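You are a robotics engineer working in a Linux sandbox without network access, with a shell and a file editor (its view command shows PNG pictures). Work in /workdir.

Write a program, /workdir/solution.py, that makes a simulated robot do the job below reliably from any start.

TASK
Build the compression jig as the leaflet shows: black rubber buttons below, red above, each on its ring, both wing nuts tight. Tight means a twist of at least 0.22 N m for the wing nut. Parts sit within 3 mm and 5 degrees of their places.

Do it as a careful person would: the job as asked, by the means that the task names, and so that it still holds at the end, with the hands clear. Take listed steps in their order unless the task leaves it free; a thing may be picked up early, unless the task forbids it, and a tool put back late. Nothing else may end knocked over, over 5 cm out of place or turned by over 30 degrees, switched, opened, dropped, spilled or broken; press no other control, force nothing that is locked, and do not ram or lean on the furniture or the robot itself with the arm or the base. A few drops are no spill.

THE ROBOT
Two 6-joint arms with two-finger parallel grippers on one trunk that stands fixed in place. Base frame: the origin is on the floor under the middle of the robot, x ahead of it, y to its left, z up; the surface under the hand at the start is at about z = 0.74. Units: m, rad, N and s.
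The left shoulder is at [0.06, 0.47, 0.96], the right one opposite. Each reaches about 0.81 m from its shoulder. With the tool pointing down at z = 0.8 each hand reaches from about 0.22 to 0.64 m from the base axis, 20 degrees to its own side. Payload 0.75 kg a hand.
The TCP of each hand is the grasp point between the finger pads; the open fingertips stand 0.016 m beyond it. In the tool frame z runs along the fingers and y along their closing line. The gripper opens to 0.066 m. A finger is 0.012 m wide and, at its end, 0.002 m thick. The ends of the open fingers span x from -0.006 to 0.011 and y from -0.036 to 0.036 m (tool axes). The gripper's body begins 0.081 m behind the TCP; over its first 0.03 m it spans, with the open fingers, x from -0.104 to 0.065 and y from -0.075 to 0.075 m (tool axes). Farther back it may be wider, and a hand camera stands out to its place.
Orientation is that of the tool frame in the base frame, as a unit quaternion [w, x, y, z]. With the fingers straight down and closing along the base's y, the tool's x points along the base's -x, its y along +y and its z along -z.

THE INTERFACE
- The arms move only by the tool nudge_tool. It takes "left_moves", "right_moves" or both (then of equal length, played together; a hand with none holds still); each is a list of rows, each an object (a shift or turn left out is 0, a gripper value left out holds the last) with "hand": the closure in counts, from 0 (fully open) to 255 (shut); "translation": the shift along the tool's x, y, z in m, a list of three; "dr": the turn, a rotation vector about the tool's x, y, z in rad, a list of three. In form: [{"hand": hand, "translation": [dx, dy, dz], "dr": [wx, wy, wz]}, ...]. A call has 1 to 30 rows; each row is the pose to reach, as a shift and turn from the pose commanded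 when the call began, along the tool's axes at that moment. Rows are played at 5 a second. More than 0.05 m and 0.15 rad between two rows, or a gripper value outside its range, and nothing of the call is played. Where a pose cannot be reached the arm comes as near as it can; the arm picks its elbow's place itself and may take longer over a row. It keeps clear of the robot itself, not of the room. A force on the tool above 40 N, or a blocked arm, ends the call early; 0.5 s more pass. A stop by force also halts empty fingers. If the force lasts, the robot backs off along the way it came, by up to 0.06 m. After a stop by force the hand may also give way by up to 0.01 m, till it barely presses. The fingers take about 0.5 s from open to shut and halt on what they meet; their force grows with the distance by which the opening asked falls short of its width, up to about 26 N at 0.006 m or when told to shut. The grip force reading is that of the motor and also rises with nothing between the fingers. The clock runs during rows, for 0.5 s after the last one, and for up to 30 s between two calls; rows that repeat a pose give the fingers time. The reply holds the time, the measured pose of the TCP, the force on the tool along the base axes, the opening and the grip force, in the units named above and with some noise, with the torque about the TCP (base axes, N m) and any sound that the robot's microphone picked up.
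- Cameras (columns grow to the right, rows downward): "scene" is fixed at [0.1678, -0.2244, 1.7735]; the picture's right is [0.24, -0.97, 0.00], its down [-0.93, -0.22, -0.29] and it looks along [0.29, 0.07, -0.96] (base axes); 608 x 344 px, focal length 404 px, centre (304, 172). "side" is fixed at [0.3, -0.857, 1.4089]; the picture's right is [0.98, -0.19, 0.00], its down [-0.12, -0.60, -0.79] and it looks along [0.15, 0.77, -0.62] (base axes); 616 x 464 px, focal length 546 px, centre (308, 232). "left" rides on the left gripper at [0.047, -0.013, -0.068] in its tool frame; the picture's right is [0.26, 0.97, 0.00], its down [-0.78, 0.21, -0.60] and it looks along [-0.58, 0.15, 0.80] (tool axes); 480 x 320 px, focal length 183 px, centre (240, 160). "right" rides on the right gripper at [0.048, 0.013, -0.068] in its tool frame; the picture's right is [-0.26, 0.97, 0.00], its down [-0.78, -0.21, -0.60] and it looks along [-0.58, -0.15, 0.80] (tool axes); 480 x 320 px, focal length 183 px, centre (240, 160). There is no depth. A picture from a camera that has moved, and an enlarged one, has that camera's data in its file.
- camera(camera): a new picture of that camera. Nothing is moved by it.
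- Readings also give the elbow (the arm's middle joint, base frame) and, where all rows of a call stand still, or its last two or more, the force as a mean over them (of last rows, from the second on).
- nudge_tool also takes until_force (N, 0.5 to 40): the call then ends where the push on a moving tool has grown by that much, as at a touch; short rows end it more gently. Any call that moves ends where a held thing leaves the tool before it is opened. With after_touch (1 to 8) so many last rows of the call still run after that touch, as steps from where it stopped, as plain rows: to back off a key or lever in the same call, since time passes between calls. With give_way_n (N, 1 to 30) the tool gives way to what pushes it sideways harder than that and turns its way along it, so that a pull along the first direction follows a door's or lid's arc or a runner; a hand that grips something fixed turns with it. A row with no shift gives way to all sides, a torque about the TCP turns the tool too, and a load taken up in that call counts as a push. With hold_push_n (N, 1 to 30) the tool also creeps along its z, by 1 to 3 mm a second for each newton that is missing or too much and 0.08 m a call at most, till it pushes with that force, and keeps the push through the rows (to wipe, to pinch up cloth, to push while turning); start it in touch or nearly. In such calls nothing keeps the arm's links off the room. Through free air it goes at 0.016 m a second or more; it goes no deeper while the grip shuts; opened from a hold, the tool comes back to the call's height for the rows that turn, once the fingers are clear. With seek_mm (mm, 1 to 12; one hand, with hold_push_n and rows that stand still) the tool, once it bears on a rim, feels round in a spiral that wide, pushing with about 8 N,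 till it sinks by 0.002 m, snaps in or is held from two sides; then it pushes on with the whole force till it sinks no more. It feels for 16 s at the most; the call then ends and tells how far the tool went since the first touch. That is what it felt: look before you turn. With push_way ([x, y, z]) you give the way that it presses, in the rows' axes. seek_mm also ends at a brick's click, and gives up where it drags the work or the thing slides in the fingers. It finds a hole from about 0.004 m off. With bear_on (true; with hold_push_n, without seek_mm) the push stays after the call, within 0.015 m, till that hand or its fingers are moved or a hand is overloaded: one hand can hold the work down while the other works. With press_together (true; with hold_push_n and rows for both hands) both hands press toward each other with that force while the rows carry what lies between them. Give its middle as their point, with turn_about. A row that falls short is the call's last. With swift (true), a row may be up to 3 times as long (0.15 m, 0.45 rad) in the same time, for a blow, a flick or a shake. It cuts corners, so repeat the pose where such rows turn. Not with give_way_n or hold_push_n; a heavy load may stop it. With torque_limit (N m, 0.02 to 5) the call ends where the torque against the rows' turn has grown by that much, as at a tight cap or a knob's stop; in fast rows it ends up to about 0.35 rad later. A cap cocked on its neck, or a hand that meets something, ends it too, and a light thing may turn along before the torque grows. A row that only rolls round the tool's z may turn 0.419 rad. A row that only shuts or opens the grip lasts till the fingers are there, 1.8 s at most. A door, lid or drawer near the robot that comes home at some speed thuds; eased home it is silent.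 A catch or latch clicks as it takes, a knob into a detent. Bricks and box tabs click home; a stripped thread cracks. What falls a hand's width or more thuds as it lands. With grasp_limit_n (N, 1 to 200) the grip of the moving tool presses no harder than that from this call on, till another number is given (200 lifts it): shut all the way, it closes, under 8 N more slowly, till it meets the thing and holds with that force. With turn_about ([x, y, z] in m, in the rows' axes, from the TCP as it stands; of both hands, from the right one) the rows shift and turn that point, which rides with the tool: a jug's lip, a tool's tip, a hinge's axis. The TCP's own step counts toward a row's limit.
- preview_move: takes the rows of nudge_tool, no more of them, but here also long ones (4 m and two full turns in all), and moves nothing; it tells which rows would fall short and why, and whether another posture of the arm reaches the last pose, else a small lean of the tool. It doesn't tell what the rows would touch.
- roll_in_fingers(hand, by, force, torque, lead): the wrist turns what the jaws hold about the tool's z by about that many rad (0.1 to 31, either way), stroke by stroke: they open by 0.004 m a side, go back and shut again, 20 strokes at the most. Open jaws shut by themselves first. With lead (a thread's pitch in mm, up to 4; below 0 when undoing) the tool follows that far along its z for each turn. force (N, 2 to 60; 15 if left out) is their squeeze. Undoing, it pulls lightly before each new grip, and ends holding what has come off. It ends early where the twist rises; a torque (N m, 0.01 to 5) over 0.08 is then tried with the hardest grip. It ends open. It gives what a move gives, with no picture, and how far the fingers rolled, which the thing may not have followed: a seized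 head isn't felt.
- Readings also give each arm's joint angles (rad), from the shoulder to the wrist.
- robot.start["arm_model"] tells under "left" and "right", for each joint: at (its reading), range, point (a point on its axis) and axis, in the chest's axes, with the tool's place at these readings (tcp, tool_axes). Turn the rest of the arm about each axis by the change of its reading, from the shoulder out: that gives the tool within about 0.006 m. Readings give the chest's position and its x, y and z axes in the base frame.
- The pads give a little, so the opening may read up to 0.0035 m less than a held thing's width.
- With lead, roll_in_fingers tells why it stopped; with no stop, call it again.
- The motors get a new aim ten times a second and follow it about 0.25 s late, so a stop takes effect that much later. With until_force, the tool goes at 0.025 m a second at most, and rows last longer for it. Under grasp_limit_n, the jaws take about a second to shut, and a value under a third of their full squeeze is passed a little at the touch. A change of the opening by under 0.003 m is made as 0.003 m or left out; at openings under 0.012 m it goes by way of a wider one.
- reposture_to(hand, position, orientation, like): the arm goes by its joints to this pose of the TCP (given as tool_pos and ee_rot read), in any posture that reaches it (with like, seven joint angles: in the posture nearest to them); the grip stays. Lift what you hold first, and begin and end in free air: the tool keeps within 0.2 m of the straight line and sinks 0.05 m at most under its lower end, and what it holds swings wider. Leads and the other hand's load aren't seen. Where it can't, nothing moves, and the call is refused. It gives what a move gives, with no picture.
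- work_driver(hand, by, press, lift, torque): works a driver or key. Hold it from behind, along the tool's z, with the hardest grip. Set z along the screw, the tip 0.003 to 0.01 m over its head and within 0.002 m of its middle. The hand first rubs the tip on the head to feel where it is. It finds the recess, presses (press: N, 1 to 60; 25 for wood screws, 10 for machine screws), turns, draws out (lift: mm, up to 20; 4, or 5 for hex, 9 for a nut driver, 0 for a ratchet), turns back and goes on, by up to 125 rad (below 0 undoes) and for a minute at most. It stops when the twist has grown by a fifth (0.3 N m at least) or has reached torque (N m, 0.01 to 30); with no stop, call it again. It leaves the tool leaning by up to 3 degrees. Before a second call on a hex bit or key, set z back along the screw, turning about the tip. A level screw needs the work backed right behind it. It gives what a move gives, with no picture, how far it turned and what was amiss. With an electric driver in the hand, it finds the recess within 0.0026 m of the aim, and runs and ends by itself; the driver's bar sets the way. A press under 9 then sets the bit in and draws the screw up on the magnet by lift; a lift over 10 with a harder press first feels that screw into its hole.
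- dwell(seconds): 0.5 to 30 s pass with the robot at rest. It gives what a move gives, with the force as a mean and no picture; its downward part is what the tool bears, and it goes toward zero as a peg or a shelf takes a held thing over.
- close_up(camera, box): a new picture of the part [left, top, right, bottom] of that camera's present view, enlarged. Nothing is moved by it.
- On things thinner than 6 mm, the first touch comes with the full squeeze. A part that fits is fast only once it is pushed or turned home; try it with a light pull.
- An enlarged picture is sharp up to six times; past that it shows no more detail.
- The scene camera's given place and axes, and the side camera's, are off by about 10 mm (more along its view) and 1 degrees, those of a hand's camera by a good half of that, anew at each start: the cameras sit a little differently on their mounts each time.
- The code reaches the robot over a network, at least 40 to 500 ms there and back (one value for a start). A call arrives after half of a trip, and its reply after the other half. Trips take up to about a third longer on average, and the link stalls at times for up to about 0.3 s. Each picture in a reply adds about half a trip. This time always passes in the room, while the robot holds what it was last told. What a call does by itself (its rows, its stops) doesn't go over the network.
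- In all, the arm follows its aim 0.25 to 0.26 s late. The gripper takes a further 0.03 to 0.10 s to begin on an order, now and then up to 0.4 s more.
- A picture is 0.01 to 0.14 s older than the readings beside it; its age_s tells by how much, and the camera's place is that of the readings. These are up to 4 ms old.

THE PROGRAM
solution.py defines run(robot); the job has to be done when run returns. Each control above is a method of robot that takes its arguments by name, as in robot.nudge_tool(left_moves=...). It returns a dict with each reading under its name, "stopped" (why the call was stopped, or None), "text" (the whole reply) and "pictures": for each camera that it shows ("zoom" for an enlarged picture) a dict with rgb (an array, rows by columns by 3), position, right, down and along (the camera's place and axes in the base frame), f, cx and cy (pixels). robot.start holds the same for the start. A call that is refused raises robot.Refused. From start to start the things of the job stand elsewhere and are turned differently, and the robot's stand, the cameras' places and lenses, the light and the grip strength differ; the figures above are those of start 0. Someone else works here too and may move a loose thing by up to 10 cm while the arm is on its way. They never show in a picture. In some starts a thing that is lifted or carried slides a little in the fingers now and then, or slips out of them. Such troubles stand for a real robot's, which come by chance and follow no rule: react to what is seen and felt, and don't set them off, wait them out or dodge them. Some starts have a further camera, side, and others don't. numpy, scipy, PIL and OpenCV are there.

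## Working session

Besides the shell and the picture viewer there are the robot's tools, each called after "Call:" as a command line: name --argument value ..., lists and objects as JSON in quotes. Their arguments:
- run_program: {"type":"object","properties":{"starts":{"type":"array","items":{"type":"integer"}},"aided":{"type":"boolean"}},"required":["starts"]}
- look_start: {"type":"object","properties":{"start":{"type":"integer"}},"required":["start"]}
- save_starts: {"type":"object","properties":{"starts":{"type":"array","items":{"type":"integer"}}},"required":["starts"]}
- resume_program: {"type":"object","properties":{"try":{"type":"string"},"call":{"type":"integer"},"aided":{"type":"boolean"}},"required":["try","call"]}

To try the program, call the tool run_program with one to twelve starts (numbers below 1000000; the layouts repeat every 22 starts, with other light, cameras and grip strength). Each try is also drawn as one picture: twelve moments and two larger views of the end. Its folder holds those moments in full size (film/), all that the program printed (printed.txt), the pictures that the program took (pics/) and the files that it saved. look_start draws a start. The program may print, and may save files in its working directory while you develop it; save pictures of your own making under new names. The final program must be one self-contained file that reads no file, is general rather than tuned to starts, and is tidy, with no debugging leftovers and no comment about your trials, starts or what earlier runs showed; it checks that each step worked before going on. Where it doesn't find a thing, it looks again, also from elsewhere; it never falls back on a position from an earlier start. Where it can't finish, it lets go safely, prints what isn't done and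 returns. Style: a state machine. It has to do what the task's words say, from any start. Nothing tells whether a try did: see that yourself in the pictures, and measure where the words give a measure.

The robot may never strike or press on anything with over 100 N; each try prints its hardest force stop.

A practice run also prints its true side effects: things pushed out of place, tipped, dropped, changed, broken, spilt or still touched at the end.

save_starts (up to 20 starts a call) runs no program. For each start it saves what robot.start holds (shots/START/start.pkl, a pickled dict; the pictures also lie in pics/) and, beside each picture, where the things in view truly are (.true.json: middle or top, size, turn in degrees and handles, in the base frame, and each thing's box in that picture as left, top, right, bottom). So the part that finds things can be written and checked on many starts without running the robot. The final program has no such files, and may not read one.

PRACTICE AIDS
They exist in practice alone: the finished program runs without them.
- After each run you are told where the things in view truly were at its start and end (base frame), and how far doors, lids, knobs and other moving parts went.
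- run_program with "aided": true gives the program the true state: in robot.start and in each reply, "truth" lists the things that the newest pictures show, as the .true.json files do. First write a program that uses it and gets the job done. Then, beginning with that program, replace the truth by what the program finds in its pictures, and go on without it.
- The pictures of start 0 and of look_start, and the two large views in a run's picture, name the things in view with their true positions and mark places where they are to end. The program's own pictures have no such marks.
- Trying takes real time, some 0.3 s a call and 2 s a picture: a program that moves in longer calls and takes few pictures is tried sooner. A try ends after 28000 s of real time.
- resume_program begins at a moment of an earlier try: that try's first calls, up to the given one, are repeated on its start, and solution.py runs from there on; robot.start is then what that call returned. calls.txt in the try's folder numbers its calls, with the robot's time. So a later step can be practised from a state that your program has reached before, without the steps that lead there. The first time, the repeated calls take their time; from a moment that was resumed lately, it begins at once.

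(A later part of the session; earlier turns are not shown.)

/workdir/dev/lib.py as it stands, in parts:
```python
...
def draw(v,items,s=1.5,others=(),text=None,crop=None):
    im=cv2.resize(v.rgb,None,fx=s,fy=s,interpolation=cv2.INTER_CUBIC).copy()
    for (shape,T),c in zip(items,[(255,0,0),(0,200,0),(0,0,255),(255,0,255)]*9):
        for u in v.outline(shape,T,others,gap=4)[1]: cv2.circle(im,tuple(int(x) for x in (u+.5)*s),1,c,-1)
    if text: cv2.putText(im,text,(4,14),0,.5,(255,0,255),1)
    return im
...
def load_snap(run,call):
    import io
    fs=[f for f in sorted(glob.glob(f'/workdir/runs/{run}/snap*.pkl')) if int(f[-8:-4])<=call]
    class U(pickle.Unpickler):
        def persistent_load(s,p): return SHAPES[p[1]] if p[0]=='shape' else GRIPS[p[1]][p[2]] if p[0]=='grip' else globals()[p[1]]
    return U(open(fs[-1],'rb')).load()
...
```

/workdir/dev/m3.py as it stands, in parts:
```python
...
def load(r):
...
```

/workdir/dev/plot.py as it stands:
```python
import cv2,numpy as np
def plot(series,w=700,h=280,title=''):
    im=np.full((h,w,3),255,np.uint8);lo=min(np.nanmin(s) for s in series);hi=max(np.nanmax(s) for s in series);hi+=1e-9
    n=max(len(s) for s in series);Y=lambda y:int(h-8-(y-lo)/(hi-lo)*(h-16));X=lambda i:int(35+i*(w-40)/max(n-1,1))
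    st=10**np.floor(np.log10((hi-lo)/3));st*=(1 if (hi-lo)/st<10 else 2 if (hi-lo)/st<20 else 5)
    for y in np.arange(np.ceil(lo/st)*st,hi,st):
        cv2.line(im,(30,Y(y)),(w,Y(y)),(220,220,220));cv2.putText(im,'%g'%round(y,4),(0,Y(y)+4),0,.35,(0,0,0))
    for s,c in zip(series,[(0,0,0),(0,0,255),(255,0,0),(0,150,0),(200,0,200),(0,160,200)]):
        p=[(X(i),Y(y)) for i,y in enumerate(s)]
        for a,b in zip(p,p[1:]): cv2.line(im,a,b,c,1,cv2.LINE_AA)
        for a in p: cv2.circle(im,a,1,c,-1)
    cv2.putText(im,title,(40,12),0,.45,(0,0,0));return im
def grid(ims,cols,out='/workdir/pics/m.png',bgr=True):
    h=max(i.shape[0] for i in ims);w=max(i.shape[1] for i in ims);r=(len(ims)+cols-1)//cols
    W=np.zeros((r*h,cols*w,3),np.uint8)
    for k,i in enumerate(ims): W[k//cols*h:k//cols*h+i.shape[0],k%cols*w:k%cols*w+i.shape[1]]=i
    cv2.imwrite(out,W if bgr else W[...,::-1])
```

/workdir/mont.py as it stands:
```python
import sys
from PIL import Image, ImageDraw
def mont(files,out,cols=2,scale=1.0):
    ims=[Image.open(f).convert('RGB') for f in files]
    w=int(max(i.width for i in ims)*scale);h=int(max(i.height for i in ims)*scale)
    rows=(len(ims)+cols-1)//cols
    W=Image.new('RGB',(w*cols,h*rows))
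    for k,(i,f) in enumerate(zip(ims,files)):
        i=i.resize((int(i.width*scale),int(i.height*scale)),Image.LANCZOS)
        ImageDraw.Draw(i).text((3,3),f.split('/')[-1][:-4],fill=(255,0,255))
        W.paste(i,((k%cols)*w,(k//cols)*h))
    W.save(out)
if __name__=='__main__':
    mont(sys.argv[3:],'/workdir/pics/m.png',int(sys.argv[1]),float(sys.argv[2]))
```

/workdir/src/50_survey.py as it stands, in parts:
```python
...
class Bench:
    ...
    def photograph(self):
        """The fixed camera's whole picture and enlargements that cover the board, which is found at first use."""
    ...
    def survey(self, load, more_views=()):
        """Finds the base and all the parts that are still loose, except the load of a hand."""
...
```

```bash
cd /workdir; cat dev/trace.py; cat dev/x_tips.py; cat dev/t_survey.py; cat runs/022_start5/trace.txt | tail -70 | cut -c1-220
```

```text
# ================= dev trace =================
import pickle, time, traceback
np.set_printoptions(precision=1, suppress=True, linewidth=200)
KIND = dict(brass='spacer', thick='washer', red='red', black='black', wing='nut', pressure='plate', compression='base')
G = dict(t=0.0, calls=0, truth=[], n=0, builder=None)
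class Tap:
    def __init__(s, r): s.r = r; s.Refused = r.Refused; s.start = r.start
    def __getattr__(s, name):
        f = getattr(s.r, name)
        def g(**k):
            out = f(**k); G['calls'] += 1; G['t'] = out.get('time', G['t'])
            for h in ('left', 'right'):
                if h + '_moves' in k or k.get('hand') == h:
                    r = lambda n, m=1, d=2: (np.array(out[h + '_' + n]) * m).round(d).tolist()
                    print(G['calls'], '%.1f' % G['t'], h[0], len(k.get(h + '_moves', [])), 'p', r('tool_pos', 1e3, 1), 'F', r('wrist_force'), 'T', r('wrist_torque'), 'w', r('grip_width', 1e3), 'q', r('joint angles', 1, 3), (out['stopped'] or '')[:90], file=FULL, flush=True)
            if out.get('pictures'): G['truth'] = out.get('truth') or []
            if out.get('stopped'): say('  STOP', name, out['stopped'])
            if 'sound' in out.get('text', '').lower() or 'thud' in out.get('text', ''): say('  SOUND', [l for l in out['text'].split('\n') if 'ound' in l or 'thud' in l])
            if 'short' in out.get('text', ''): say('  SHORT', [l[:200] for l in out['text'].split('\n') if 'short' in l])
            return out
        return g
LOG, FULL = open('trace.txt', 'a'), open('full.txt', 'a')
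def say(*a): print('%4.0f #%d' % (G['t'], G['calls']), *a, file=LOG, flush=True)
def err(kind, T):
    c = [t for t in G['truth'] if KIND.get(t['name'].split()[0]) == kind]
    if not c: return ''
    t = min(c, key=lambda t: norm(T[:3, 3] - t['centre'])); e = (T[:3, 3] - t['centre']) * 1e3
    if kind == 'base': return 'err%s yaw%.1f' % (e[:2], wrap(yaw_of(T) / DEG - t['yaw'], 90))
    return 'err%s tilt%.0f/%.0f' % (e, lean_of(T) / DEG, min(t['tilt'], 180 - t['tilt'])) if norm(e) < 40 else 'notruth'
def shot(name, v, items, others=()):
    im = v.rgb.copy(); G['n'] += 1
    for (shape, T), c in zip(items, [(255, 0, 0), (0, 200, 0), (0, 0, 255)] * 9):
        for u in v.outline(shape, T, others, gap=6)[1]: im[int(u[1] + .5):int(u[1] + 2.5), int(u[0] + .5):int(u[0] + 2.5)] = c
    cv2.imwrite('s%04d_%s.jpg' % (G['calls'], name), im[..., ::-1])
    VIEWS.append((G['calls'], name, v.camera, v.f, v.centre, [(T) for _, T in items], G['truth'], [(name_of(s), T) for s, T in others], v.blockers[0][1], LAST['width'], LAST.get('base')))
VIEWS = []
def name_of(shape): return ([k for k, s in SHAPES.items() if s is shape] + ['x'])[0]
def wrapf(owner, name, after=None, before=None):
    f = owner[name] if isinstance(owner, dict) else getattr(owner, name)
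    def g(*a, **k):
        if before: before(*a, **k)
        out = f(*a, **k)
        if after: after(out, *a, **k)
        return out
    g.__name__ = name
    owner.__setitem__(name, g) if isinstance(owner, dict) else setattr(owner, name, g)
LAST = {}
def _look(v, arm, *a, **k): LAST['width'] = arm.width; LAST['view'] = v; LAST['fits'] = []
wrapf(Arm, 'look', _look)
def _fit(out, self, sights, *a, **k): self.others = sights[0][2]; LAST.setdefault('fits', []).append(self)
wrapf(Fit, '__init__', _fit)
def best(T=None):
    F = [f for f in LAST['fits'] if T is None or np.allclose(f.pose, T)] or LAST['fits']
    return max(F, key=lambda f: f.trust) if F else None
def seen(tag, kind, T=None, extra=''):
    f = best(T)
    if f is None: say('  ', tag, kind, 'NO FIT'); shot(tag + '_' + kind, LAST['view'], []); return
    shot(tag + '_' + kind, LAST['view'], [(SHAPES[kind], f.pose)], f.others)
    say('  ', tag, kind, 'trust%.2f' % f.trust, extra or '%s %s' % (f.pose[:3, 3] * 1e3, err(kind, f.pose)))
def guarded(owner, name, report):
    f = getattr(owner, name)
    def g(*a, **k):
        try: out = f(*a, **k)
        except Setback: report(None, *a, **k); raise
        report(out, *a, **k); return out
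    setattr(owner, name, g)
guarded(Builder, 'sight_base', lambda o, b, arm, *a: seen('base', 'base', o) or o is None or LAST.__setitem__('base', o))
guarded(Builder, 'sight_loose', lambda o, b, arm, t: seen('loose', t.kind, t.pose))
guarded(Builder, 'sight_seated', lambda o, b, arm, base, s: seen('seated', s.kind, None, o and 'off%s %s' % ((carry(inv(base), o.place) - s.place) * 1e3, err(s.kind, o.pose))))
guarded(Builder, 'sight_nut', lambda o, b, arm, base, s: seen('nut', 'nut', None, o is not None and 'foot %.1f inbase%s yaw%.0f %s' % (s.corners[:, 2].min() * 1e3, carry(inv(base), o[:3, 3]) * 1e3, yaw_of(s.pose) / DEG, err('nut', o))))
wrapf(Builder, 'stroke', lambda o, b, arm, *a, **k: say('   stroke', k, 'Tz', arm.reading('wrist_torque')[2], 'F', arm.reading('wrist_force'), 'q6 %.2f lag %.3f' % (arm.q[5], arm.aim[5] - arm.read[5]), 'w%.1f' % (arm.width * 1e3)))
def _held(o, l, *a):
    if o is None: return say('   held: width', l.arm.width * 1e3)
    seen('held', l.kind, None, 'H%s pitch%.0f w%.1f %s%s' % (l.held[:3, 3] * 1e3, l.grip.angle(l.held) / DEG, l.arm.width * 1e3, err(l.kind, l.pose),
         ' inbase%s' % (carry(inv(LAST['base']), carry(l.arm.tool, l.foot)) * 1e3) if 'base' in LAST and norm(l.pose[:3, 3] - LAST['base'][:3, 3]) < .12 else ''))
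guarded(Load, 'sight', _held)
wrapf(Calibration, 'add_view', lambda o, c, arm: seen('cal', 'base', None, '%s off%s mount%s res%.1f %s' % (arm.side, arm.offsets * 1e3, difference(arm.mount, NOMINAL_MOUNT[arm.side])[:3] * 1e3, abs(c.misses(c.solution)[27:]).max() if c.sightings else -1, err('base', c.base))))
def _take(b, arm, grip, tool, t): say('   take', t.kind, arm.side, 'grip', GRIPS[t.kind].index(grip), 'lean%.0f' % (np.arcsin(tool[2, 0]) / DEG), 'q', arm.chain.inverse(tool)); LAST['tool'] = tool
wrapf(Builder, 'take', before=_take)
def _shut(o, arm, f):
    if f < 12: v = arm.look(FINGERTIP, 28 * MM, pose()); shot('shut_nut', v, [])
wrapf(Arm, 'shut', _shut)
wrapf(Arm, 'shut', lambda o, arm, f: say('   shut w%.1f' % (o * 1e3), 'miss', arm.miss(LAST['tool'], FINGERTIP)[:3] * 1e3 if 'tool' in LAST else ''))
def _settle(o, arm, goal, point=FINGERTIP, **k): say('   settled', arm.miss(goal, point) * [1e3, 1e3, 1e3, 57, 57, 57])
wrapf(Arm, 'settle', _settle)
_follow = Arm.follow
MOVES = []
def _fol(arm, waypoints, **k):
    start, aim0, st = arm.read.copy(), arm.aim.copy(), arm.slack.state.copy(); out = _follow(arm, waypoints, **k)
    MOVES.append(dict(call=G['calls'], side=arm.side, start=start, aim0=aim0, goal=np.array(waypoints)[-1] - arm.offsets, read=arm.read.copy(), aim=arm.aim.copy(), k=k, slack=st, payload=arm.payload, known=arm.aim_known, n=len(waypoints), offsets=arm.offsets.copy()))
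    return out
Arm.follow = _fol
def _survey(o, b, *a):
    say('   survey', len(b.loose), [(t.kind, (t.place * 1e3).round().tolist(), e) for t in b.loose for e in [round(lean_of(t.pose) / DEG)] if e > 5 or t.place[2] < .755 or len(b.loose) < 6], 'base', state_of(b.base.pose) * [1e3, 1e3, 57.3])
wrapf(Bench, 'survey', _survey)
def snapshot(b):
    keep = [(o, o.robot) for o in [b, b.bench] + b.arms]
    for o, _ in keep: o.robot = None
    try:
        import io
        class P(pickle.Pickler):
            def persistent_id(s, o):
                if isinstance(o, Shape) and name_of(o) != 'x': return ('shape', name_of(o))
                if isinstance(o, Grip):
                    for k, gs in GRIPS.items():
                        if o in gs: return ('grip', k, gs.index(o))
                if isinstance(o, type) and o.__name__ in globals() and globals()[o.__name__] is o and o.__module__ == Builder.__module__: return ('class', o.__name__)
        f = io.BytesIO(); route = b.route; b.route = None; wides = [a.wide for a in b.arms]; replies = [a.reply for a in b.arms]
        for a in b.arms: a.wide = {k: (v if k != 'rgb' else np.broadcast_to(np.uint8(0), (320, 480, 0))) for k, v in a.wide.items()}; a.reply = {k: v for k, v in a.reply.items() if k != 'pictures'}
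        P(f).dump(b); b.route = route
        for a, w, r in zip(b.arms, wides, replies): a.wide, a.reply = w, r
        open('snap%04d.pkl' % G['calls'], 'wb').write(f.getvalue())
    except Exception as e: say('nosnap', repr(e))
    for o, r in keep: o.robot = r
def restore(data):
    import io
    class U(pickle.Unpickler):
        def persistent_load(s, p): return SHAPES[p[1]] if p[0] == 'shape' else GRIPS[p[1]][p[2]] if p[0] == 'grip' else globals()[p[1]]
    return U(io.BytesIO(data)).load()
def _state(name):
    def before(b):
        say(name.upper(), *([b.bench.open_seats()[0].kind] if name == 'choose' and b.bench.open_seats() else []))
        if name == 'choose': snapshot(b)
        if name == 'drag': say('   ', b.pull[0].side, 'shift', b.pull[3] * 1e3, 'from', state_of(b.bench.base.pose) * [1e3, 1e3, 57.3]); LAST['tool'] = b.pull[1]
        if name in ('seat', 'set_down'): say('    lean%.0f' % (np.arcsin(b.planned[2, 0]) / DEG), 'q', b.load.arm.chain.inverse(b.planned))
        if name == 'recover' and b.setbacks > OPTS.get('setbacks', 99): raise KeyboardInterrupt
        if name == 'choose' and len(b.bench.built) >= OPTS.get('built', 99): raise KeyboardInterrupt
    wrapf(Builder, name, before=before)
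for _n in 'survey calibrate choose drag fetch set_down seat inspect screw search recover finish give_up'.split(): _state(_n)
_init = Setback.__init__
Setback.__init__ = lambda s, m: (_init(s, m), say('!! SETBACK', m))[0]
OPTS = {}
def run(robot):
    tap = Tap(robot); t0 = time.process_time()
    try:
        if 'snap' in OPTS:
            import base64, zlib
            b = restore(zlib.decompress(base64.b64decode(OPTS['snap']))); G['calls'] = OPTS['call']
            for o in [b, b.bench] + b.arms: o.robot = tap
            for a in b.arms: a.wide['rgb'] = np.zeros((320, 480, 3), np.uint8)
            b.survey = lambda first=[1]: (b.__dict__.pop('survey'), b.choose)[1]
        else:
            b = Builder(tap); mode = OPTS.get('modes', {}).get(int(round(robot.start['left_tool_pos'][0] * 1e3)), OPTS.get('mode'))
            if mode == 'tips': b.choose = lambda: tips_choose(b)
            elif mode: b.bench.seats = [s for s in b.bench.seats if s.kind in mode.split()]
        b.run()
    except KeyboardInterrupt: say('STOPPED BY OPTS')
    except Exception: say(traceback.format_exc()); print('CRASH')
    say('END cpu %.0f' % (time.process_time() - t0)); pickle.dump(VIEWS, open('views.pkl', 'wb')); pickle.dump(MOVES, open('moves.pkl', 'wb'))
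def tips_choose(b):
    arm=b.arms[1]; grip=GRIPS['nut'][1]
    thing=min((t for t in b.bench.loose if t.kind=='nut'),key=lambda t:norm(t.place-arm.chain.shoulder))
    b.route=None
    for n,(lean,force,press,at) in enumerate(OPTS['trials']):
        grip.force,grip.press,grip.at=force,press*MM,np.array([0,0,at*MM])
        def hold():
            tools=grip.candidates(thing.pose[None],np.array([lean,-lean])*DEG)[0]
            cost,tools=grip.rate(arm,tools,b.bench.relief(without=[thing]),45*MM)
            if not np.isfinite(cost).any(): raise Setback('no hold')
            return tools[(cost+0.5*norm(tools-arm.tool,axis=(1,2))).argmin()]
        try:
            b.travel(arm,shifted(hold(),UP*HOVER),grip.opening); b.sight_loose(arm,thing); tool=hold()
            say('TRIAL',lean,force,press,at)
            b.take(arm,grip,tool,thing)
            say('RESULT ok',lean,force,press,at,'lean%.0f'%(np.arcsin(tool[2,0])/DEG))
            arm.move(shifted(tool,UP*.5*MM),pace=.008,free=False); b.let_go(HOVER)
        except Setback as e:
            say('RESULT FAIL',lean,force,press,at,str(e)[-70:]); b.load=None; arm.grip(grip.opening); b.rise(arm,20*MM)
        if thing not in b.bench.loose: b.bench.loose.append(thing)
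        try: b.sight_loose(arm,thing)
        except Setback: pass
    raise KeyboardInterrupt
exec(open('/workdir/dev/lib.py').read())
import time
class Fake:
    def __init__(s,D): s.D=D; s.k=0
    def camera(s,camera): s.k=0; return dict(pictures=dict(scene=s.D['wide']))
    def close_up(s,camera,box): s.k+=1; return dict(pictures=dict(zoom=s.D['tiles'][s.k-1]))
KIND=dict(brass='spacer',thick='washer',red='red',black='black',wing='nut',pressure='plate',compression='base')
def bench_of(f):
    D=pickle.load(open(f,'rb')); b=Bench(Fake(D)); b.survey(None)
    t=[t for t in D['truth'] if 'base' in t['name']][0]
    b.register(pose([*t['centre'][:2],BASE_TOP],spin(2,yaw_of(b.base.pose)-yaw_of(b.board.pose))))
    return b,D
if __name__=='__main__':
  for f in sorted(glob.glob('runs/01[67]_start*/data.pkl')):
    s=f.split('start')[1].split('/')[0]
    if len(sys.argv)>1 and s not in sys.argv[1:]: continue
    t0=time.time(); b,D=bench_of(f); out=[]; errs=[]
    for t in D['truth']:
        k=KIND[t['name'].split()[0]]
        if k=='base': continue
        c=[x for x in b.loose if x.kind==k]
        if not c: out.append(('MISS',k)); continue
        x=min(c,key=lambda x:norm(x.place-t['centre'])); e=(x.place-t['centre'])*1e3; tl=min(t['tilt'],180-t['tilt']); errs.append(e)
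        if norm(e)>5 or abs(lean_of(x.pose)/DEG-tl)>12: out.append((k,t['centre'],t['tilt'],e.round(0).tolist(),round(lean_of(x.pose)/DEG)))
    L=b.fixtures[0]
    print(s,'%.1fs'%(time.time()-t0),len(b.loose),np.median(np.abs(errs),0).round(1),'leaf',(L.place[:2]*1e3).round(),round(yaw_of(L.pose)/DEG),'nuts',[((x.place[:2]*1e3).round().tolist(),round(lean_of(x.pose)/DEG)) for x in b.loose if x.kind=='nut'],out)
    b.robot=None; pickle.dump(b,open(f'dev/bench{s}.pkl','wb'))
 129 #62    loose nut trust0.78 [ 507.8 -111.7  759. ] err[-8.2 -0.7 -1. ] tilt87/90
 129 #62    take nut right grip 1 lean0 q [0.7 1.1 0.8 0.  1.3 0.8]
 134 #64    settled [-0.   0.4  1.3 -0.   0.  -0. ]
 139 #68    shut w37.9 miss [ 0.3  1.1 -0.8]
 142 #70    held nut trust0.75 H[5.4 0.  7. ] pitch-88 w37.9 err[-7.1 -0.  -0.7] tilt88/90
 142 #70 SET_DOWN
 142 #70     lean0 q [0.2 0.4 2.2 0.  0.6 0.2]
 148 #72    held nut trust0.75 H[5.3 0.  7. ] pitch-88 w37.9 err[-4.2 -0.6 -0. ] tilt88/90
 157 #77    loose nut trust0.81 [ 383.2 -408.1  758.9] err[-4.8 -0.1 -1.1] tilt87/90
 157 #77 FETCH
 160 #79    loose nut trust0.76 [ 383.4 -408.5  757.6] err[-4.6 -0.5 -2.4] tilt90/90
 160 #79    take nut right grip 1 lean35 q [0.1 0.7 1.6 0.1 1.4 0.1]
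 163 #80    settled [ 0.6  0.1  0.9 -0.1 -0.1 -0.2]
 169 #84    shut w38.3 miss [ 1.   2.2 -0.9]
 172 #86    held nut trust0.82 H[ 5.7  0.2 10.7] pitch-56 w38.3 err[-3.5 -0.6 -0.7] tilt89/90
 172 #86 SET_DOWN
 172 #86     lean-35 q [ 0.2  0.7  1.6  0.6  0.3 -0.9]
 177 #88    held nut trust0.77 H[ 6.   0.3 10.7] pitch-57 w38.2 err[-7.1  1.2 -1.6] tilt22/21
 186 #93    loose nut trust0.86 [ 607.9 -309.3  760.1] err[-7.1  0.7 -1.9] tilt2/0
 186 #93 FETCH
 190 #95    loose nut trust0.74 [ 607.9 -309.   757.8] err[-7.1  1.  -4.2] tilt1/0
 194 #97    loose nut trust0.82 [ 608.2 -309.3  759.5] err[-6.8  0.7 -2.5] tilt2/0
 199 #99    loose nut trust0.75 [ 610.2 -308.7  758.2] err[-4.8  1.3 -3.8] tilt0/0
 203 #101    loose nut trust0.82 [ 608.1 -309.5  760.1] err[-6.9  0.5 -1.9] tilt1/0
 207 #103    loose nut trust0.73 [ 608.  -310.   758.6] err[-7.   0.  -3.4] tilt1/0
 207 #103 !! SETBACK no way is found to pick up the nut
 207 #103 RECOVER
 212 #105 SURVEY
 218 #113    survey 2 [('nut', [623.0, -399.0, 760.0], 79), ('nut', [505.0, 67.0, 760.0], 84)] base [371.6 -64.5  15. ]
 218 #113 CHOOSE nut
 218 #113 FETCH
 232 #115 !! SETBACK the nut is not where it was
 232 #115    loose nut trust0.34 [498.6  81.6 763.5] notruth
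 232 #115 RECOVER
 238 #117 SURVEY
 244 #125    survey 2 [('nut', [623.0, -399.0, 760.0], 79), ('nut', [590.0, 68.0, 760.0], 77)] base [371.6 -64.5  15. ]
 244 #125 CHOOSE nut
 244 #125 FETCH
 259 #127 !! SETBACK the nut is not where it was
 259 #127    loose nut trust0.39 [576.6  67.6 762.8] notruth
 259 #127 RECOVER
 264 #129 SURVEY
 271 #137    survey 2 [('nut', [623.0, -399.0, 760.0], 79), ('nut', [591.0, 220.0, 758.0], 65)] base [371.6 -64.5  14.9]
 271 #137 CHOOSE nut
 271 #137 FETCH
 284 #139    loose nut trust0.76 [ 623.  -398.   755.7] notruth
 284 #139    take nut right grip 1 lean-5 q [ 0.1  1.   1.   0.1  1.1 -0.7]
 291 #142    settled [-0.2 -0.9 -0.7  0.1 -0.1  0. ]
 297 #146    shut w37.4 miss [ 2.2 -0.8 -2.7]
 300 #148    held nut trust0.74 H[ 8.1 -0.1  7.5] pitch-85 w37.4 notruth
 300 #148 SET_DOWN
 300 #148     lean5 q [0.6 0.5 1.9 0.  0.8 0.1]
 305 #150    held nut trust0.71 H[ 8.  -0.1  8.1] pitch-85 w37.4 notruth
 316 #156    loose nut trust0.63 [ 360.5 -262.3  762.9] notruth
 316 #156 FETCH
 320 #158    loose nut trust0.56 [ 361.7 -262.1  757.7] notruth
 320 #158    take nut right grip 4 lean-10 q [ 0.6  0.4  2.1  0.2  0.5 -0.6]
 327 #161    settled [-0.1  0.5  0.8  0.1 -0.  -0. ]
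 332 #164    settled [-0.2 -0.4  6.6  0.7  0.  -0. ]
 332 #164 !! SETBACK the fingers do not get down to the nut
 332 #164 RECOVER
 338 #166 SURVEY
 342 #174    survey 2 [('nut', [361.0, -263.0, 760.0], 79), ('nut', [505.0, 219.0, 759.0], 65)] base [371.7 -64.4  15. ]
 342 #174 CHOOSE nut
 342 #174 FETCH
 356 #176 !! SETBACK the nut is not where it was
 356 #176    loose nut trust0.43 [513.6 212.1 763.3] notruth
 356 #176 RECOVER
 356 #176 STOPPED BY OPTS
 356 #176 END cpu 36
```

View /workdir/start0/pics/000_scene.png

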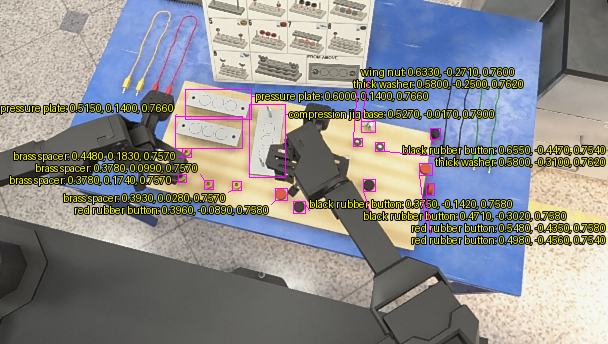

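```bash
cd /workdir; grep -n "survey\|SETBACK" runs/021_start5/trace.txt | cut -c1-200 | tail -20; grep -n "survey\|SETBACK" runs/021_start0/trace.txt | cut -c1-200 | tail; ls runs/021_start5/pics | grep -n scene | tail; cat src/30_view.py
```

```text
2:  14 #13    survey 16 [('red', [544.0, -455.0, 753.0], 36), ('nut', [627.0, -408.0, 760.0], 88), ('nut', [514.0, -120.0, 760.0], 89)] base [451.6 -38.4   0.3]
441:1295 #706 !! SETBACK the right arm was stopped: stopped in row 5 (right hand): the held thing left the tool; the commanded pose is now the measured one
444:1306 #717    survey 1 [('nut', [359.0, -268.0, 759.0], 81)] base [368.6 -54.4   3.1]
452:1333 #725 !! SETBACK the right arm was stopped: stopped in row 5 (right hand): the held thing left the tool; the commanded pose is now the measured one
455:1344 #736    survey 1 [('nut', [589.0, 180.0, 769.0], 58)] base [368.4 -54.    2.9]
458:1358 #738 !! SETBACK the nut is not where it was
462:1370 #748    survey 1 [('nut', [502.0, 92.0, 770.0], 79)] base [368.6 -54.3   3. ]
465:1385 #750 !! SETBACK the nut is not where it was
2:  12 #13    survey 16 [('red', [497.0, -476.0, 754.0], 89), ('black', [654.0, -468.0, 754.0], 45), ('nut', [520.0, -248.0, 760.0], 89), ('nut', [632.0, -291.0, 760.0], 88)] base [526.1 -37.    7.4]
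193: 500 #338 !! SETBACK the plate does not go onto the stud
196: 513 #348    survey 10 [('red', [488.0, -459.0, 754.0], 89), ('nut', [513.0, -231.0, 760.0], 86), ('nut', [624.0, -275.0, 760.0], 88)] base [364.7 -41.7   8.6]
406: 988 #666 !! SETBACK the right arm was stopped: stopped in row 5 (right hand): the held thing left the tool; the commanded pose is now the measured one
409: 998 #677    survey 2 [('nut', [513.0, -231.0, 760.0], 89), ('nut', [593.0, 92.0, 770.0], 80)] base [365.7 -41.1   8.6]
412:1010 #679 !! SETBACK the nut is not where it was
416:1021 #689    survey 2 [('nut', [513.0, -231.0, 760.0], 89), ('nut', [508.0, 88.0, 769.0], 54)] base [366.1 -41.    8.5]
447:1104 #734 !! SETBACK the nut is not where it was
5:000_scene.json
6:000_scene.png
13:009_scene.json
14:009_scene.png
451:768_scene.json
452:768_scene.png
467:787_scene.json
468:787_scene.png
483:799_scene.json
484:799_scene.png


# ---------------------------------------------------------------- shapes

SKIN = 0.12 * MM


def straight(a, b, spacing):
    """Points and tangents along a straight edge."""
    count = int(norm(b - a) / spacing) + 1
    return np.c_[a + (b - a) * (np.arange(count)[:, None] + 0.5) / count, np.tile(unit(b - a), (count, 1))]


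def circle(centre, radius, spacing):
    """Points and tangents round a level circle."""
    count = max(int(2 * PI * radius / spacing), 16)
    R = spin(2, np.arange(count) * 2 * PI / count)
    return np.c_[centre + radius * R[..., 0], R[..., 1]]


class Drum:
    """An upright cylinder, perhaps with a bore."""

    def __init__(self, radius, low, high, x=0.0, bore=0.0):
        self.radius, self.low, self.high, self.bore = radius * MM, low * MM, high * MM, bore * MM
        self.foot = np.array([x * MM, 0, 0])
        self.corners = np.vstack([circle(self.foot + UP * z, self.radius, 1)[:, :3] for z in (self.low, self.high)])

    def edges(self, eye, spacing):
        found = [circle(self.foot + UP * z, self.radius, spacing) for z in (self.low, self.high)]
        if self.bore:
            found += [circle(self.foot + UP * z, self.bore, spacing) for z in (self.low, self.high)]
        to_eye = (eye - self.foot) * [1, 1, 0]
        if norm(to_eye) > self.radius:
            half = np.arccos(self.radius / norm(to_eye))
            for R in spin(2, [half, -half]):
                side = self.foot + self.radius * R @ unit(to_eye)
                found.append(straight(side + UP * self.low, side + UP * self.high, spacing))
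        return np.vstack(found)

    def hides(self, eye, points):
        start, rays = eye - self.foot, points - eye + 1e-12
        a, b = (rays[:, :2] ** 2).sum(1), rays[:, :2] @ start[:2]
        root = np.sqrt(np.maximum(b * b - a * (start[:2] @ start[:2] - (self.radius - SKIN) ** 2), 0))
        caps = (np.array([[self.low + SKIN], [self.high - SKIN]]) - start[2]) / rays[:, 2]
        enter = np.maximum(np.maximum((-b - root) / a, caps.min(0)), 0)
        return enter < np.minimum(np.minimum((-b + root) / a, caps.max(0)), 1)


class Block:
    """A convex solid between two polygons with matching corners."""

    def __init__(self, first, second):
        first, second = np.array(first, float) * MM, np.array(second, float) * MM
        self.corners = np.vstack([first, second])
        self.faces = np.unique(ConvexHull(self.corners).equations.round(9), axis=0)
        self.lines = [pair for a, b in ((first, np.roll(first, 1, 0)), (second, np.roll(second, 1, 0)),
                                        (first, second)) for pair in zip(a, b)]

    @staticmethod
    def box(length, width, low, high, middle=0.0):
        corners = np.array([[1, 1], [-1, 1], [-1, -1], [1, -1]]) * [length / 2, width / 2] + [middle, 0]
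        return Block(np.c_[corners, [low] * 4], np.c_[corners, [high] * 4])

    def edges(self, eye, spacing):
        return np.vstack([straight(a, b, spacing) for a, b in self.lines])

    def hides(self, eye, points):
        slope = (points - eye) @ self.faces[:, :3].T + 1e-15
        crossing = -(self.faces[:, :3] @ eye + self.faces[:, 3] + SKIN) / slope
        return np.where(slope < 0, crossing, 0).max(1) < np.where(slope > 0, crossing, 1).min(1).clip(None, 1)


class Shape:
    """Solids, with circles drawn on them (centre, radius, whether a dark line) and loose lines."""

    def __init__(self, solids, circles=(), lines=()):
        self.solids, self.circles, self.lines = solids, circles, lines
        self.corners = np.vstack([s.corners for s in solids] + [np.array(line) for line in lines])
        self.radius = norm(self.corners, axis=1).max()

    def hides(self, eye, points):
        hidden = np.zeros(len(points), bool)
        for solid in self.solids:
            hidden |= solid.hides(eye, points)
        return hidden

    def outline(self, eye, spacing):
        """Rows of point, tangent and dark-line flag for all the edges that the eye can see."""
        found = [(s.edges(eye, spacing), 0) for s in self.solids]
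        found += [(straight(a, b, spacing), 0) for a, b in self.lines]
        found += [(circle(np.array(c) * MM, r * MM, spacing), dark) for c, r, dark in self.circles]
        rows = np.vstack([np.c_[edge, np.full(len(edge), dark)] for edge, dark in found])
        return rows[~self.hides(eye, rows[:, :3])]


def finger_shapes(width):
    """The fingers at this opening: the edges that the hand camera sees, and solids that hide things."""
    lines, solids = [], []
    for mirror in (np.array([1, 1, 1]), np.array([1, -1, 1])):
        y = width / MM / 2 + 0.44
        near, far = np.array([-1.6, y, 15.05]), np.array([8.4, y, 15.05])
        outer = far + [0, 1.6, 0]
        chain = [near + 50 * np.array([-.363, .101, -1]), near, far, outer, outer + 34 * np.array([.191, .462, -1])]
        lines += [(a * mirror * MM, b * mirror * MM) for a, b in zip(chain, chain[1:])]
        tip = np.array([[-2.3, y - 0.8, 15.6], [9.1, y - 0.8, 15.6], [9.1, y + 2.4, 15.6], [-2.3, y + 2.4, 15.6]])
        root = np.array([[-25, y + 5, -45], [21, y + 5, -45], [21, y + 31, -45], [-25, y + 31, -45]])
        solids.append(Block(tip * mirror, root * mirror))
    return Shape([], lines=lines), Shape(solids)


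# ---------------------------------------------------------------- pictures

def zoom_box(wide, centre, radius):
    """The part of a camera's whole picture that holds a ball, given in the camera's frame."""
    rows, columns = wide["rgb"].shape[:2]
    depth = max(centre[2], 0.02)
    u, v = wide["f"] * centre[:2] / depth + [wide["cx"], wide["cy"]]
    half = np.clip(wide["f"] * radius * norm(centre) / depth ** 2, rows / 11, rows / 2)
    wide_half = half * columns / rows
    u, v = np.clip(u, wide_half, columns - wide_half), np.clip(v, half, rows - half)
    return [int(u - wide_half), int(v - half), int(u + wide_half), int(v + half)]


def sample(image, pixels):
    flat = pixels.astype(np.float32).reshape(len(pixels), -1, 2)
    values = cv2.remap(image, flat[..., 0], flat[..., 1], cv2.INTER_LINEAR, borderMode=cv2.BORDER_REPLICATE)
    return values.reshape(pixels.shape[:-1] + image.shape[2:])


class View:
    """A picture, the pose of its camera and the things (shape, pose) that may hide others in it."""

    def __init__(self, picture, camera, blockers=()):
        self.rgb, self.camera, self.blockers = picture["rgb"], camera, list(blockers)
        self.f, self.centre = picture["f"], np.array([picture["cx"], picture["cy"]]) - 0.5
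        self.size = np.array(self.rgb.shape[1::-1])
        self.log = cv2.GaussianBlur(np.log(self.rgb.astype(np.float32) + 25), (0, 0), 0.7)
        self.maps = {}

    @property
    def eye(self):
        return self.camera[:3, 3]

    def pixels(self, points):
        local = (points - self.eye) @ self.camera[:3, :3]
        return local[..., :2] / np.maximum(local[..., 2:], 1e-3) * self.f + self.centre

    def ray(self, pixel):
        return self.camera[:3, :3] @ np.r_[(pixel - self.centre) / self.f, 1]

    def pixel_size(self, point):
        return max((point - self.eye) @ self.camera[:3, 2], 0.03) / self.f

    def hit(self, pixel, level):
        """Where the ray through a pixel meets a level plane."""
        ray = self.ray(pixel)
        return self.eye + ray * (level - self.eye[2]) / ray[2]

    def inside(self, pixels, border=3):
        return ((pixels > border) & (pixels < self.size - 1 - border)).all(-1)

    def hidden(self, points, others=()):
        hidden = np.zeros(len(points), bool)
        for shape, T in self.blockers + list(others):
            back = inv(T)
            hidden |= shape.hides(carry(back, self.eye), carry(back, points))
        return hidden

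    def outline(self, shape, T, others=(), gap=5):
        """The visible edges of a shape: points on it, their pixels, normals and dark-line flags."""
        spacing = max(gap * self.pixel_size(T[:3, 3]), shape.radius / 40)
        rows = shape.outline(carry(inv(T), self.eye), spacing)
        points = carry(T, rows[:, :3])
        pixels = self.pixels(points)
        along = unit(self.pixels(points + 1e-4 * rows[:, 3:6] @ T[:3, :3].T) - pixels)
        keep = self.inside(pixels) & ~self.hidden(points, others)
        return rows[keep, :3], pixels[keep], (along[:, ::-1] * [1, -1])[keep], rows[keep, 6] > 0

    def share_seen(self, shape, T, others):
        """The share of a shape's outline that is in the picture and not hidden."""
        points = carry(T, shape.outline(carry(inv(T), self.eye), shape.radius / 5)[:, :3])
        return np.mean(self.inside(self.pixels(points), 15) & ~self.hidden(points, others))

    def nearest_edges(self, pixels, normals, dark, reach):
        """For each pixel the offset along its normal to the best edge nearby, and whether there is one."""
        offsets = np.arange(-2 * np.ceil(reach) - 4, 2 * np.ceil(reach) + 5) / 2
        strip = sample(self.log, pixels[:, None] + normals[:, None] * offsets[:, None])
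        grey = strip.mean(-1)
        line = 2 * np.maximum(np.minimum(grey[:, 8:], grey[:, :-8]) - grey[:, 4:-4], 0)
        strength = np.where(dark[:, None], line, norm(strip[:, 6:-2] - strip[:, 2:-6], axis=-1))
        offsets = offsets[4:-4]
        peaks = np.zeros_like(strength)
        middle = strength[:, 1:-1]
        peaks[:, 1:-1] = middle * (middle >= strength[:, 2:]) * (middle >= strength[:, :-2])
        best = (np.sqrt(peaks) * np.exp(-0.5 * (offsets / (0.8 * reach)) ** 2)).argmax(1)
        top = peaks[np.arange(len(best)), best]
        weights = np.maximum(strength - 0.6 * top[:, None], 0) * (abs(offsets - offsets[best, None]) < 1.6)
        return (weights * offsets).sum(1) / (weights.sum(1) + 1e-9), top > 0.05

    def edge_maps(self, shrink):
        """How much like an edge each place looks, for eight directions of the normal."""
        if shrink not in self.maps:
            small = cv2.GaussianBlur(self.log, (0, 0), 0.4 * shrink)[::shrink, ::shrink]
            dy, dx = np.gradient(small, axis=(0, 1))
            maps = np.array([norm(dx * np.cos(a) + dy * np.sin(a), axis=-1) for a in np.arange(8) * PI / 8])
            maps = np.maximum(maps - 1.2 * np.roll(maps, 4, 0), 0).astype(np.float32)
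            self.maps[shrink] = np.array([cv2.GaussianBlur(m / (m + 0.06), (0, 0), 0.7) for m in maps])
        return self.maps[shrink]

    def search(self, shape, guesses, reach, others=(), level=True, shrink=None):
        """Slides each guessed pose over the picture by up to reach (m); returns (score, pose), best first."""
        size = self.pixel_size(guesses[0][:3, 3])
        shrink = shrink or int(np.clip(shape.radius / size / 22, 1, 4))
        span = int(min(reach / size, 400) / shrink) + 1
        maps = np.pad(self.edge_maps(shrink), ((0, 0), (span, span + 1), (span, span + 1)), constant_values=0.08)
        found = []
        for T in guesses:
            _, pixels, normals, _ = self.outline(shape, T, others, gap=2 * shrink + 1)
            if len(pixels) < 12:
                continue
            bins = np.round(np.arctan2(normals[:, 1], normals[:, 0]) / PI * 8).astype(int) % 8
            votes = sum(maps[k, v:v + 2 * span + 1, u:u + 2 * span + 1]
                        for k, (u, v) in zip(bins, np.round(pixels / shrink).astype(int)))
            v, u = np.unravel_index(votes.argmax(), votes.shape)
            to_thing = T[:3, 3] - self.eye
            ray = self.ray(self.pixels(T[:3, 3]) + shrink * (np.array([u, v]) - span))
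            way = UP if level else self.camera[:3, 2]
            if (to_thing @ way) * (ray @ way) > 0:
                found.append((votes.max() / (len(pixels) + 15),
                              shifted(T, ray * (to_thing @ way) / (ray @ way) - to_thing)))
        return sorted(found, key=lambda entry: -entry[0])


class Fit:
    """The pose at which a shape's edges lie best on the edges in some views.

    sights holds (view, shape, other things); spread says how far (m, rad) the pose may stray from anchor.
    """

    def __init__(self, sights, start, spread, anchor=None, reaches=(8, 5, 3, 2)):
        anchor = start if anchor is None else anchor
        prior = np.diag(1 / np.asarray(spread, float) ** 2)
        self.pose, self.support, self.count, self.information = start, 0.0, 0, np.zeros((6, 6))
        for reach in reaches:
            matches = [m for m in (self.match(*sight, reach) for sight in sights) if m]
            if not matches:
                return
            found = np.concatenate([m[4] for m in matches])
            for _ in range(3):
                miss, J = map(np.concatenate, zip(*[self.misses(*m[:4]) for m in matches]))
                weights = found / (1 + (miss / (0.22 * reach)) ** 2) * min(1, 40 * len(matches) / len(miss)) / 0.16
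                self.information = J.T @ (J * weights[:, None])
                pull = J.T @ (weights * miss) + prior @ difference(self.pose, anchor)
                self.pose = twisted(self.pose, -np.linalg.solve(self.information + prior, pull))
            self.count = len(miss)
            tolerance = max(1.2, 0.25 * MM / sights[0][0].pixel_size(self.pose[:3, 3]))
            self.support = float(np.mean(found * np.clip(1.5 - 0.75 * abs(miss) / tolerance, 0, 1)))

    @property
    def trust(self):
        """The share of the shape's edges that were found, marked down where few of them are in view."""
        return self.support * self.count / (self.count + 6)

    @property
    def evidence(self):
        """For weighing poses against each other: one that hides its edges gains nothing by it."""
        return self.count * (self.support - 0.4)

    def match(self, view, shape, others, reach):
        points, pixels, normals, dark = view.outline(shape, self.pose, others)
        if len(points) < 8:
            return None
        offsets, found = view.nearest_edges(pixels, normals, dark, reach)
        return view, points, pixels + normals * offsets[:, None], normals, found

    def misses(self, view, points, targets, normals):
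        arms = points @ self.pose[:3, :3].T
        local = (arms + self.pose[:3, 3] - view.eye) @ view.camera[:3, :3]
        flat = local[:, :2] / local[:, 2:]
        slope = np.c_[normals, -(normals * flat).sum(1)] * view.f / local[:, 2:] @ view.camera[:3, :3].T
        return ((flat * view.f + view.centre - targets) * normals).sum(1), np.c_[slope, np.cross(arms, slope)]
```

```bash
cd /workdir; ls runs/021_start5/pics | sort -n | tail -24 | tr '\n' ' '; ls runs/021_start5/*.pkl | tail -3; cat > dev/t_ov.py <<'E'
exec(open('/workdir/dev/lib.py').read())
def surveys(run):
    D=f'/workdir/runs/{run}/pics/'; fs=sorted(glob.glob(D+'*.json'),key=lambda f:int(os.path.basename(f).split('_')[0]))
    def pic(f):
        j=json.load(open(f)); j['rgb']=np.array(Image.open(f[:-4]+'png').convert('RGB')); return j
    out=[]
    for i,f in enumerate(fs):
        if f.endswith('_scene.json') and not os.path.basename(f).startswith('000'):
            z=[g for g in fs[i+1:i+7] if 'zoom' in g]
            if len(z)==6: out.append(dict(wide=pic(f),tiles=[pic(g) for g in z]))
    return out
class Fake:
    def __init__(s,D): s.D=D; s.k=0
    def camera(s,camera): s.k=0; return dict(pictures=dict(scene=s.D['wide']))
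    def close_up(s,camera,box): s.k+=1; return dict(pictures=dict(zoom=s.D['tiles'][s.k-1]))
if __name__=='__main__':
    run=sys.argv[1]; S=surveys(run); b=load_snap(run,int(sys.argv[3])).bench; b.robot=Fake(S[int(sys.argv[2])])
    views=b.photograph(); b.survey(None); print([(t.kind,(t.place*1e3).round()) for t in b.loose+b.fixtures])
    ims=[draw(v,[(t.shape,t.pose) for t in b.fixtures[1:]+b.loose],s=1) for v in views[1:]]
    Image.fromarray(np.vstack([np.hstack(ims[3:][::-1]),np.hstack(ims[:3][::-1])])).save('pics/m.png')
E
python dev/t_ov.py 021_start5 -1 740
```

```text
791_zoom.json 791_zoom.png 792_zoom.json 792_zoom.png 793_zoom.json 793_zoom.png 795_zoom.json 795_zoom.png 799_scene.json 799_scene.png 800_zoom.json 800_zoom.png 801_zoom.json 801_zoom.png 802_zoom.json 802_zoom.png 803_zoom.json 803_zoom.png 804_zoom.json 804_zoom.png 805_zoom.json 805_zoom.png 807_zoom.json 807_zoom.png runs/021_start5/snap0736.pkl
runs/021_start5/snap0748.pkl
runs/021_start5/views.pkl
[('nut', array([ 357., -263.,  760.])), ('leaflet', array([721., -45., 740.])), ('risers', array([591., 141., 762.])), ('risers', array([506., 140., 762.])), ('peg', array([ 572., -250.,  760.])), ('peg', array([ 573., -310.,  760.]))]
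```

View /workdir/pics/m.png

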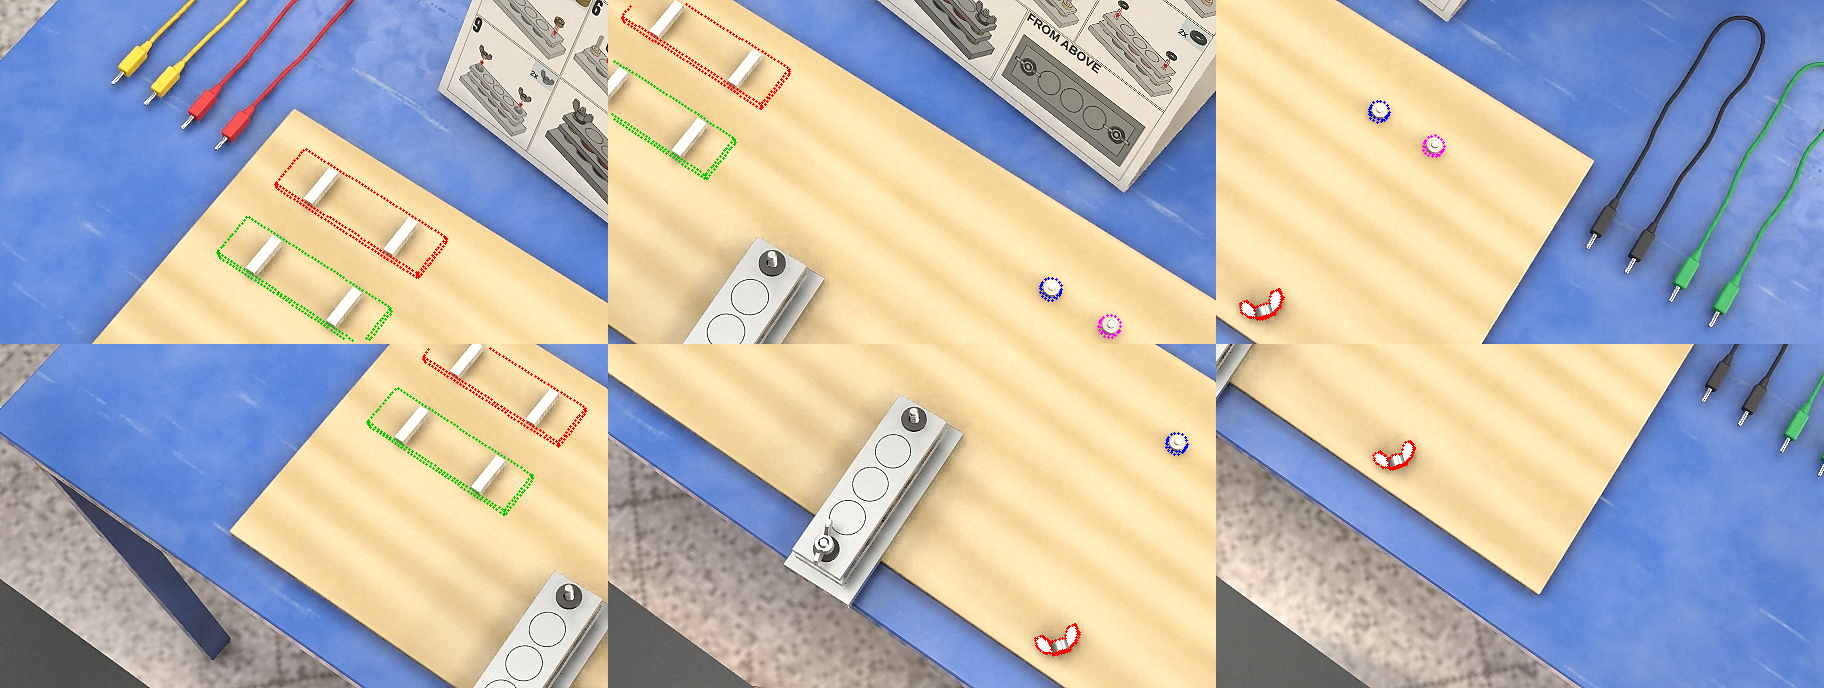

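```bash
cd /workdir; python mont.py 3 1.2 runs/022_start5/s0139_loose* runs/022_start5/s0150_held* runs/022_start5/s0156_loose* runs/022_start5/s0158_loose* runs/022_start5/s0095_loose* runs/022_start5/s0079_loose*; cat dev/t_loose.py
```

```text
exec(open('/workdir/dev/lib.py').read())
ims=[]
for run in runs(sys.argv[1]):
    out=[]
    for r in load_views(run,lambda n:n.startswith('loose')):
        b=load_snap(run,r.call); centre=r.view.hit(r.view.size/2,r.T[2,3]); 
        place=r.T[:3,3] if norm(centre-r.T[:3,3])>.012 else centre
        F=locate(r.view,r.kind,place,.012,b.bench.ground(),r.others,reaches=(10,6,4,3,2)); t=true_of(r,r.kind,place)
        if not F: out.append('%d NONE'%r.call); continue
        tl=min(t['tilt'],180-t['tilt']) if t else -1; dz=F.pose[2,3]*1e3-t['centre'][2]*1e3 if t else 0
        out.append('%d:%s %.2f z%.1f'%(r.call,r.kind[:2],F.trust,dz)+(' TILT%.0f/%.0f'%(lean_of(F.pose)/DEG,tl) if abs(lean_of(F.pose)/DEG-tl)>5 else ''))
    print(run,', '.join(out))
```

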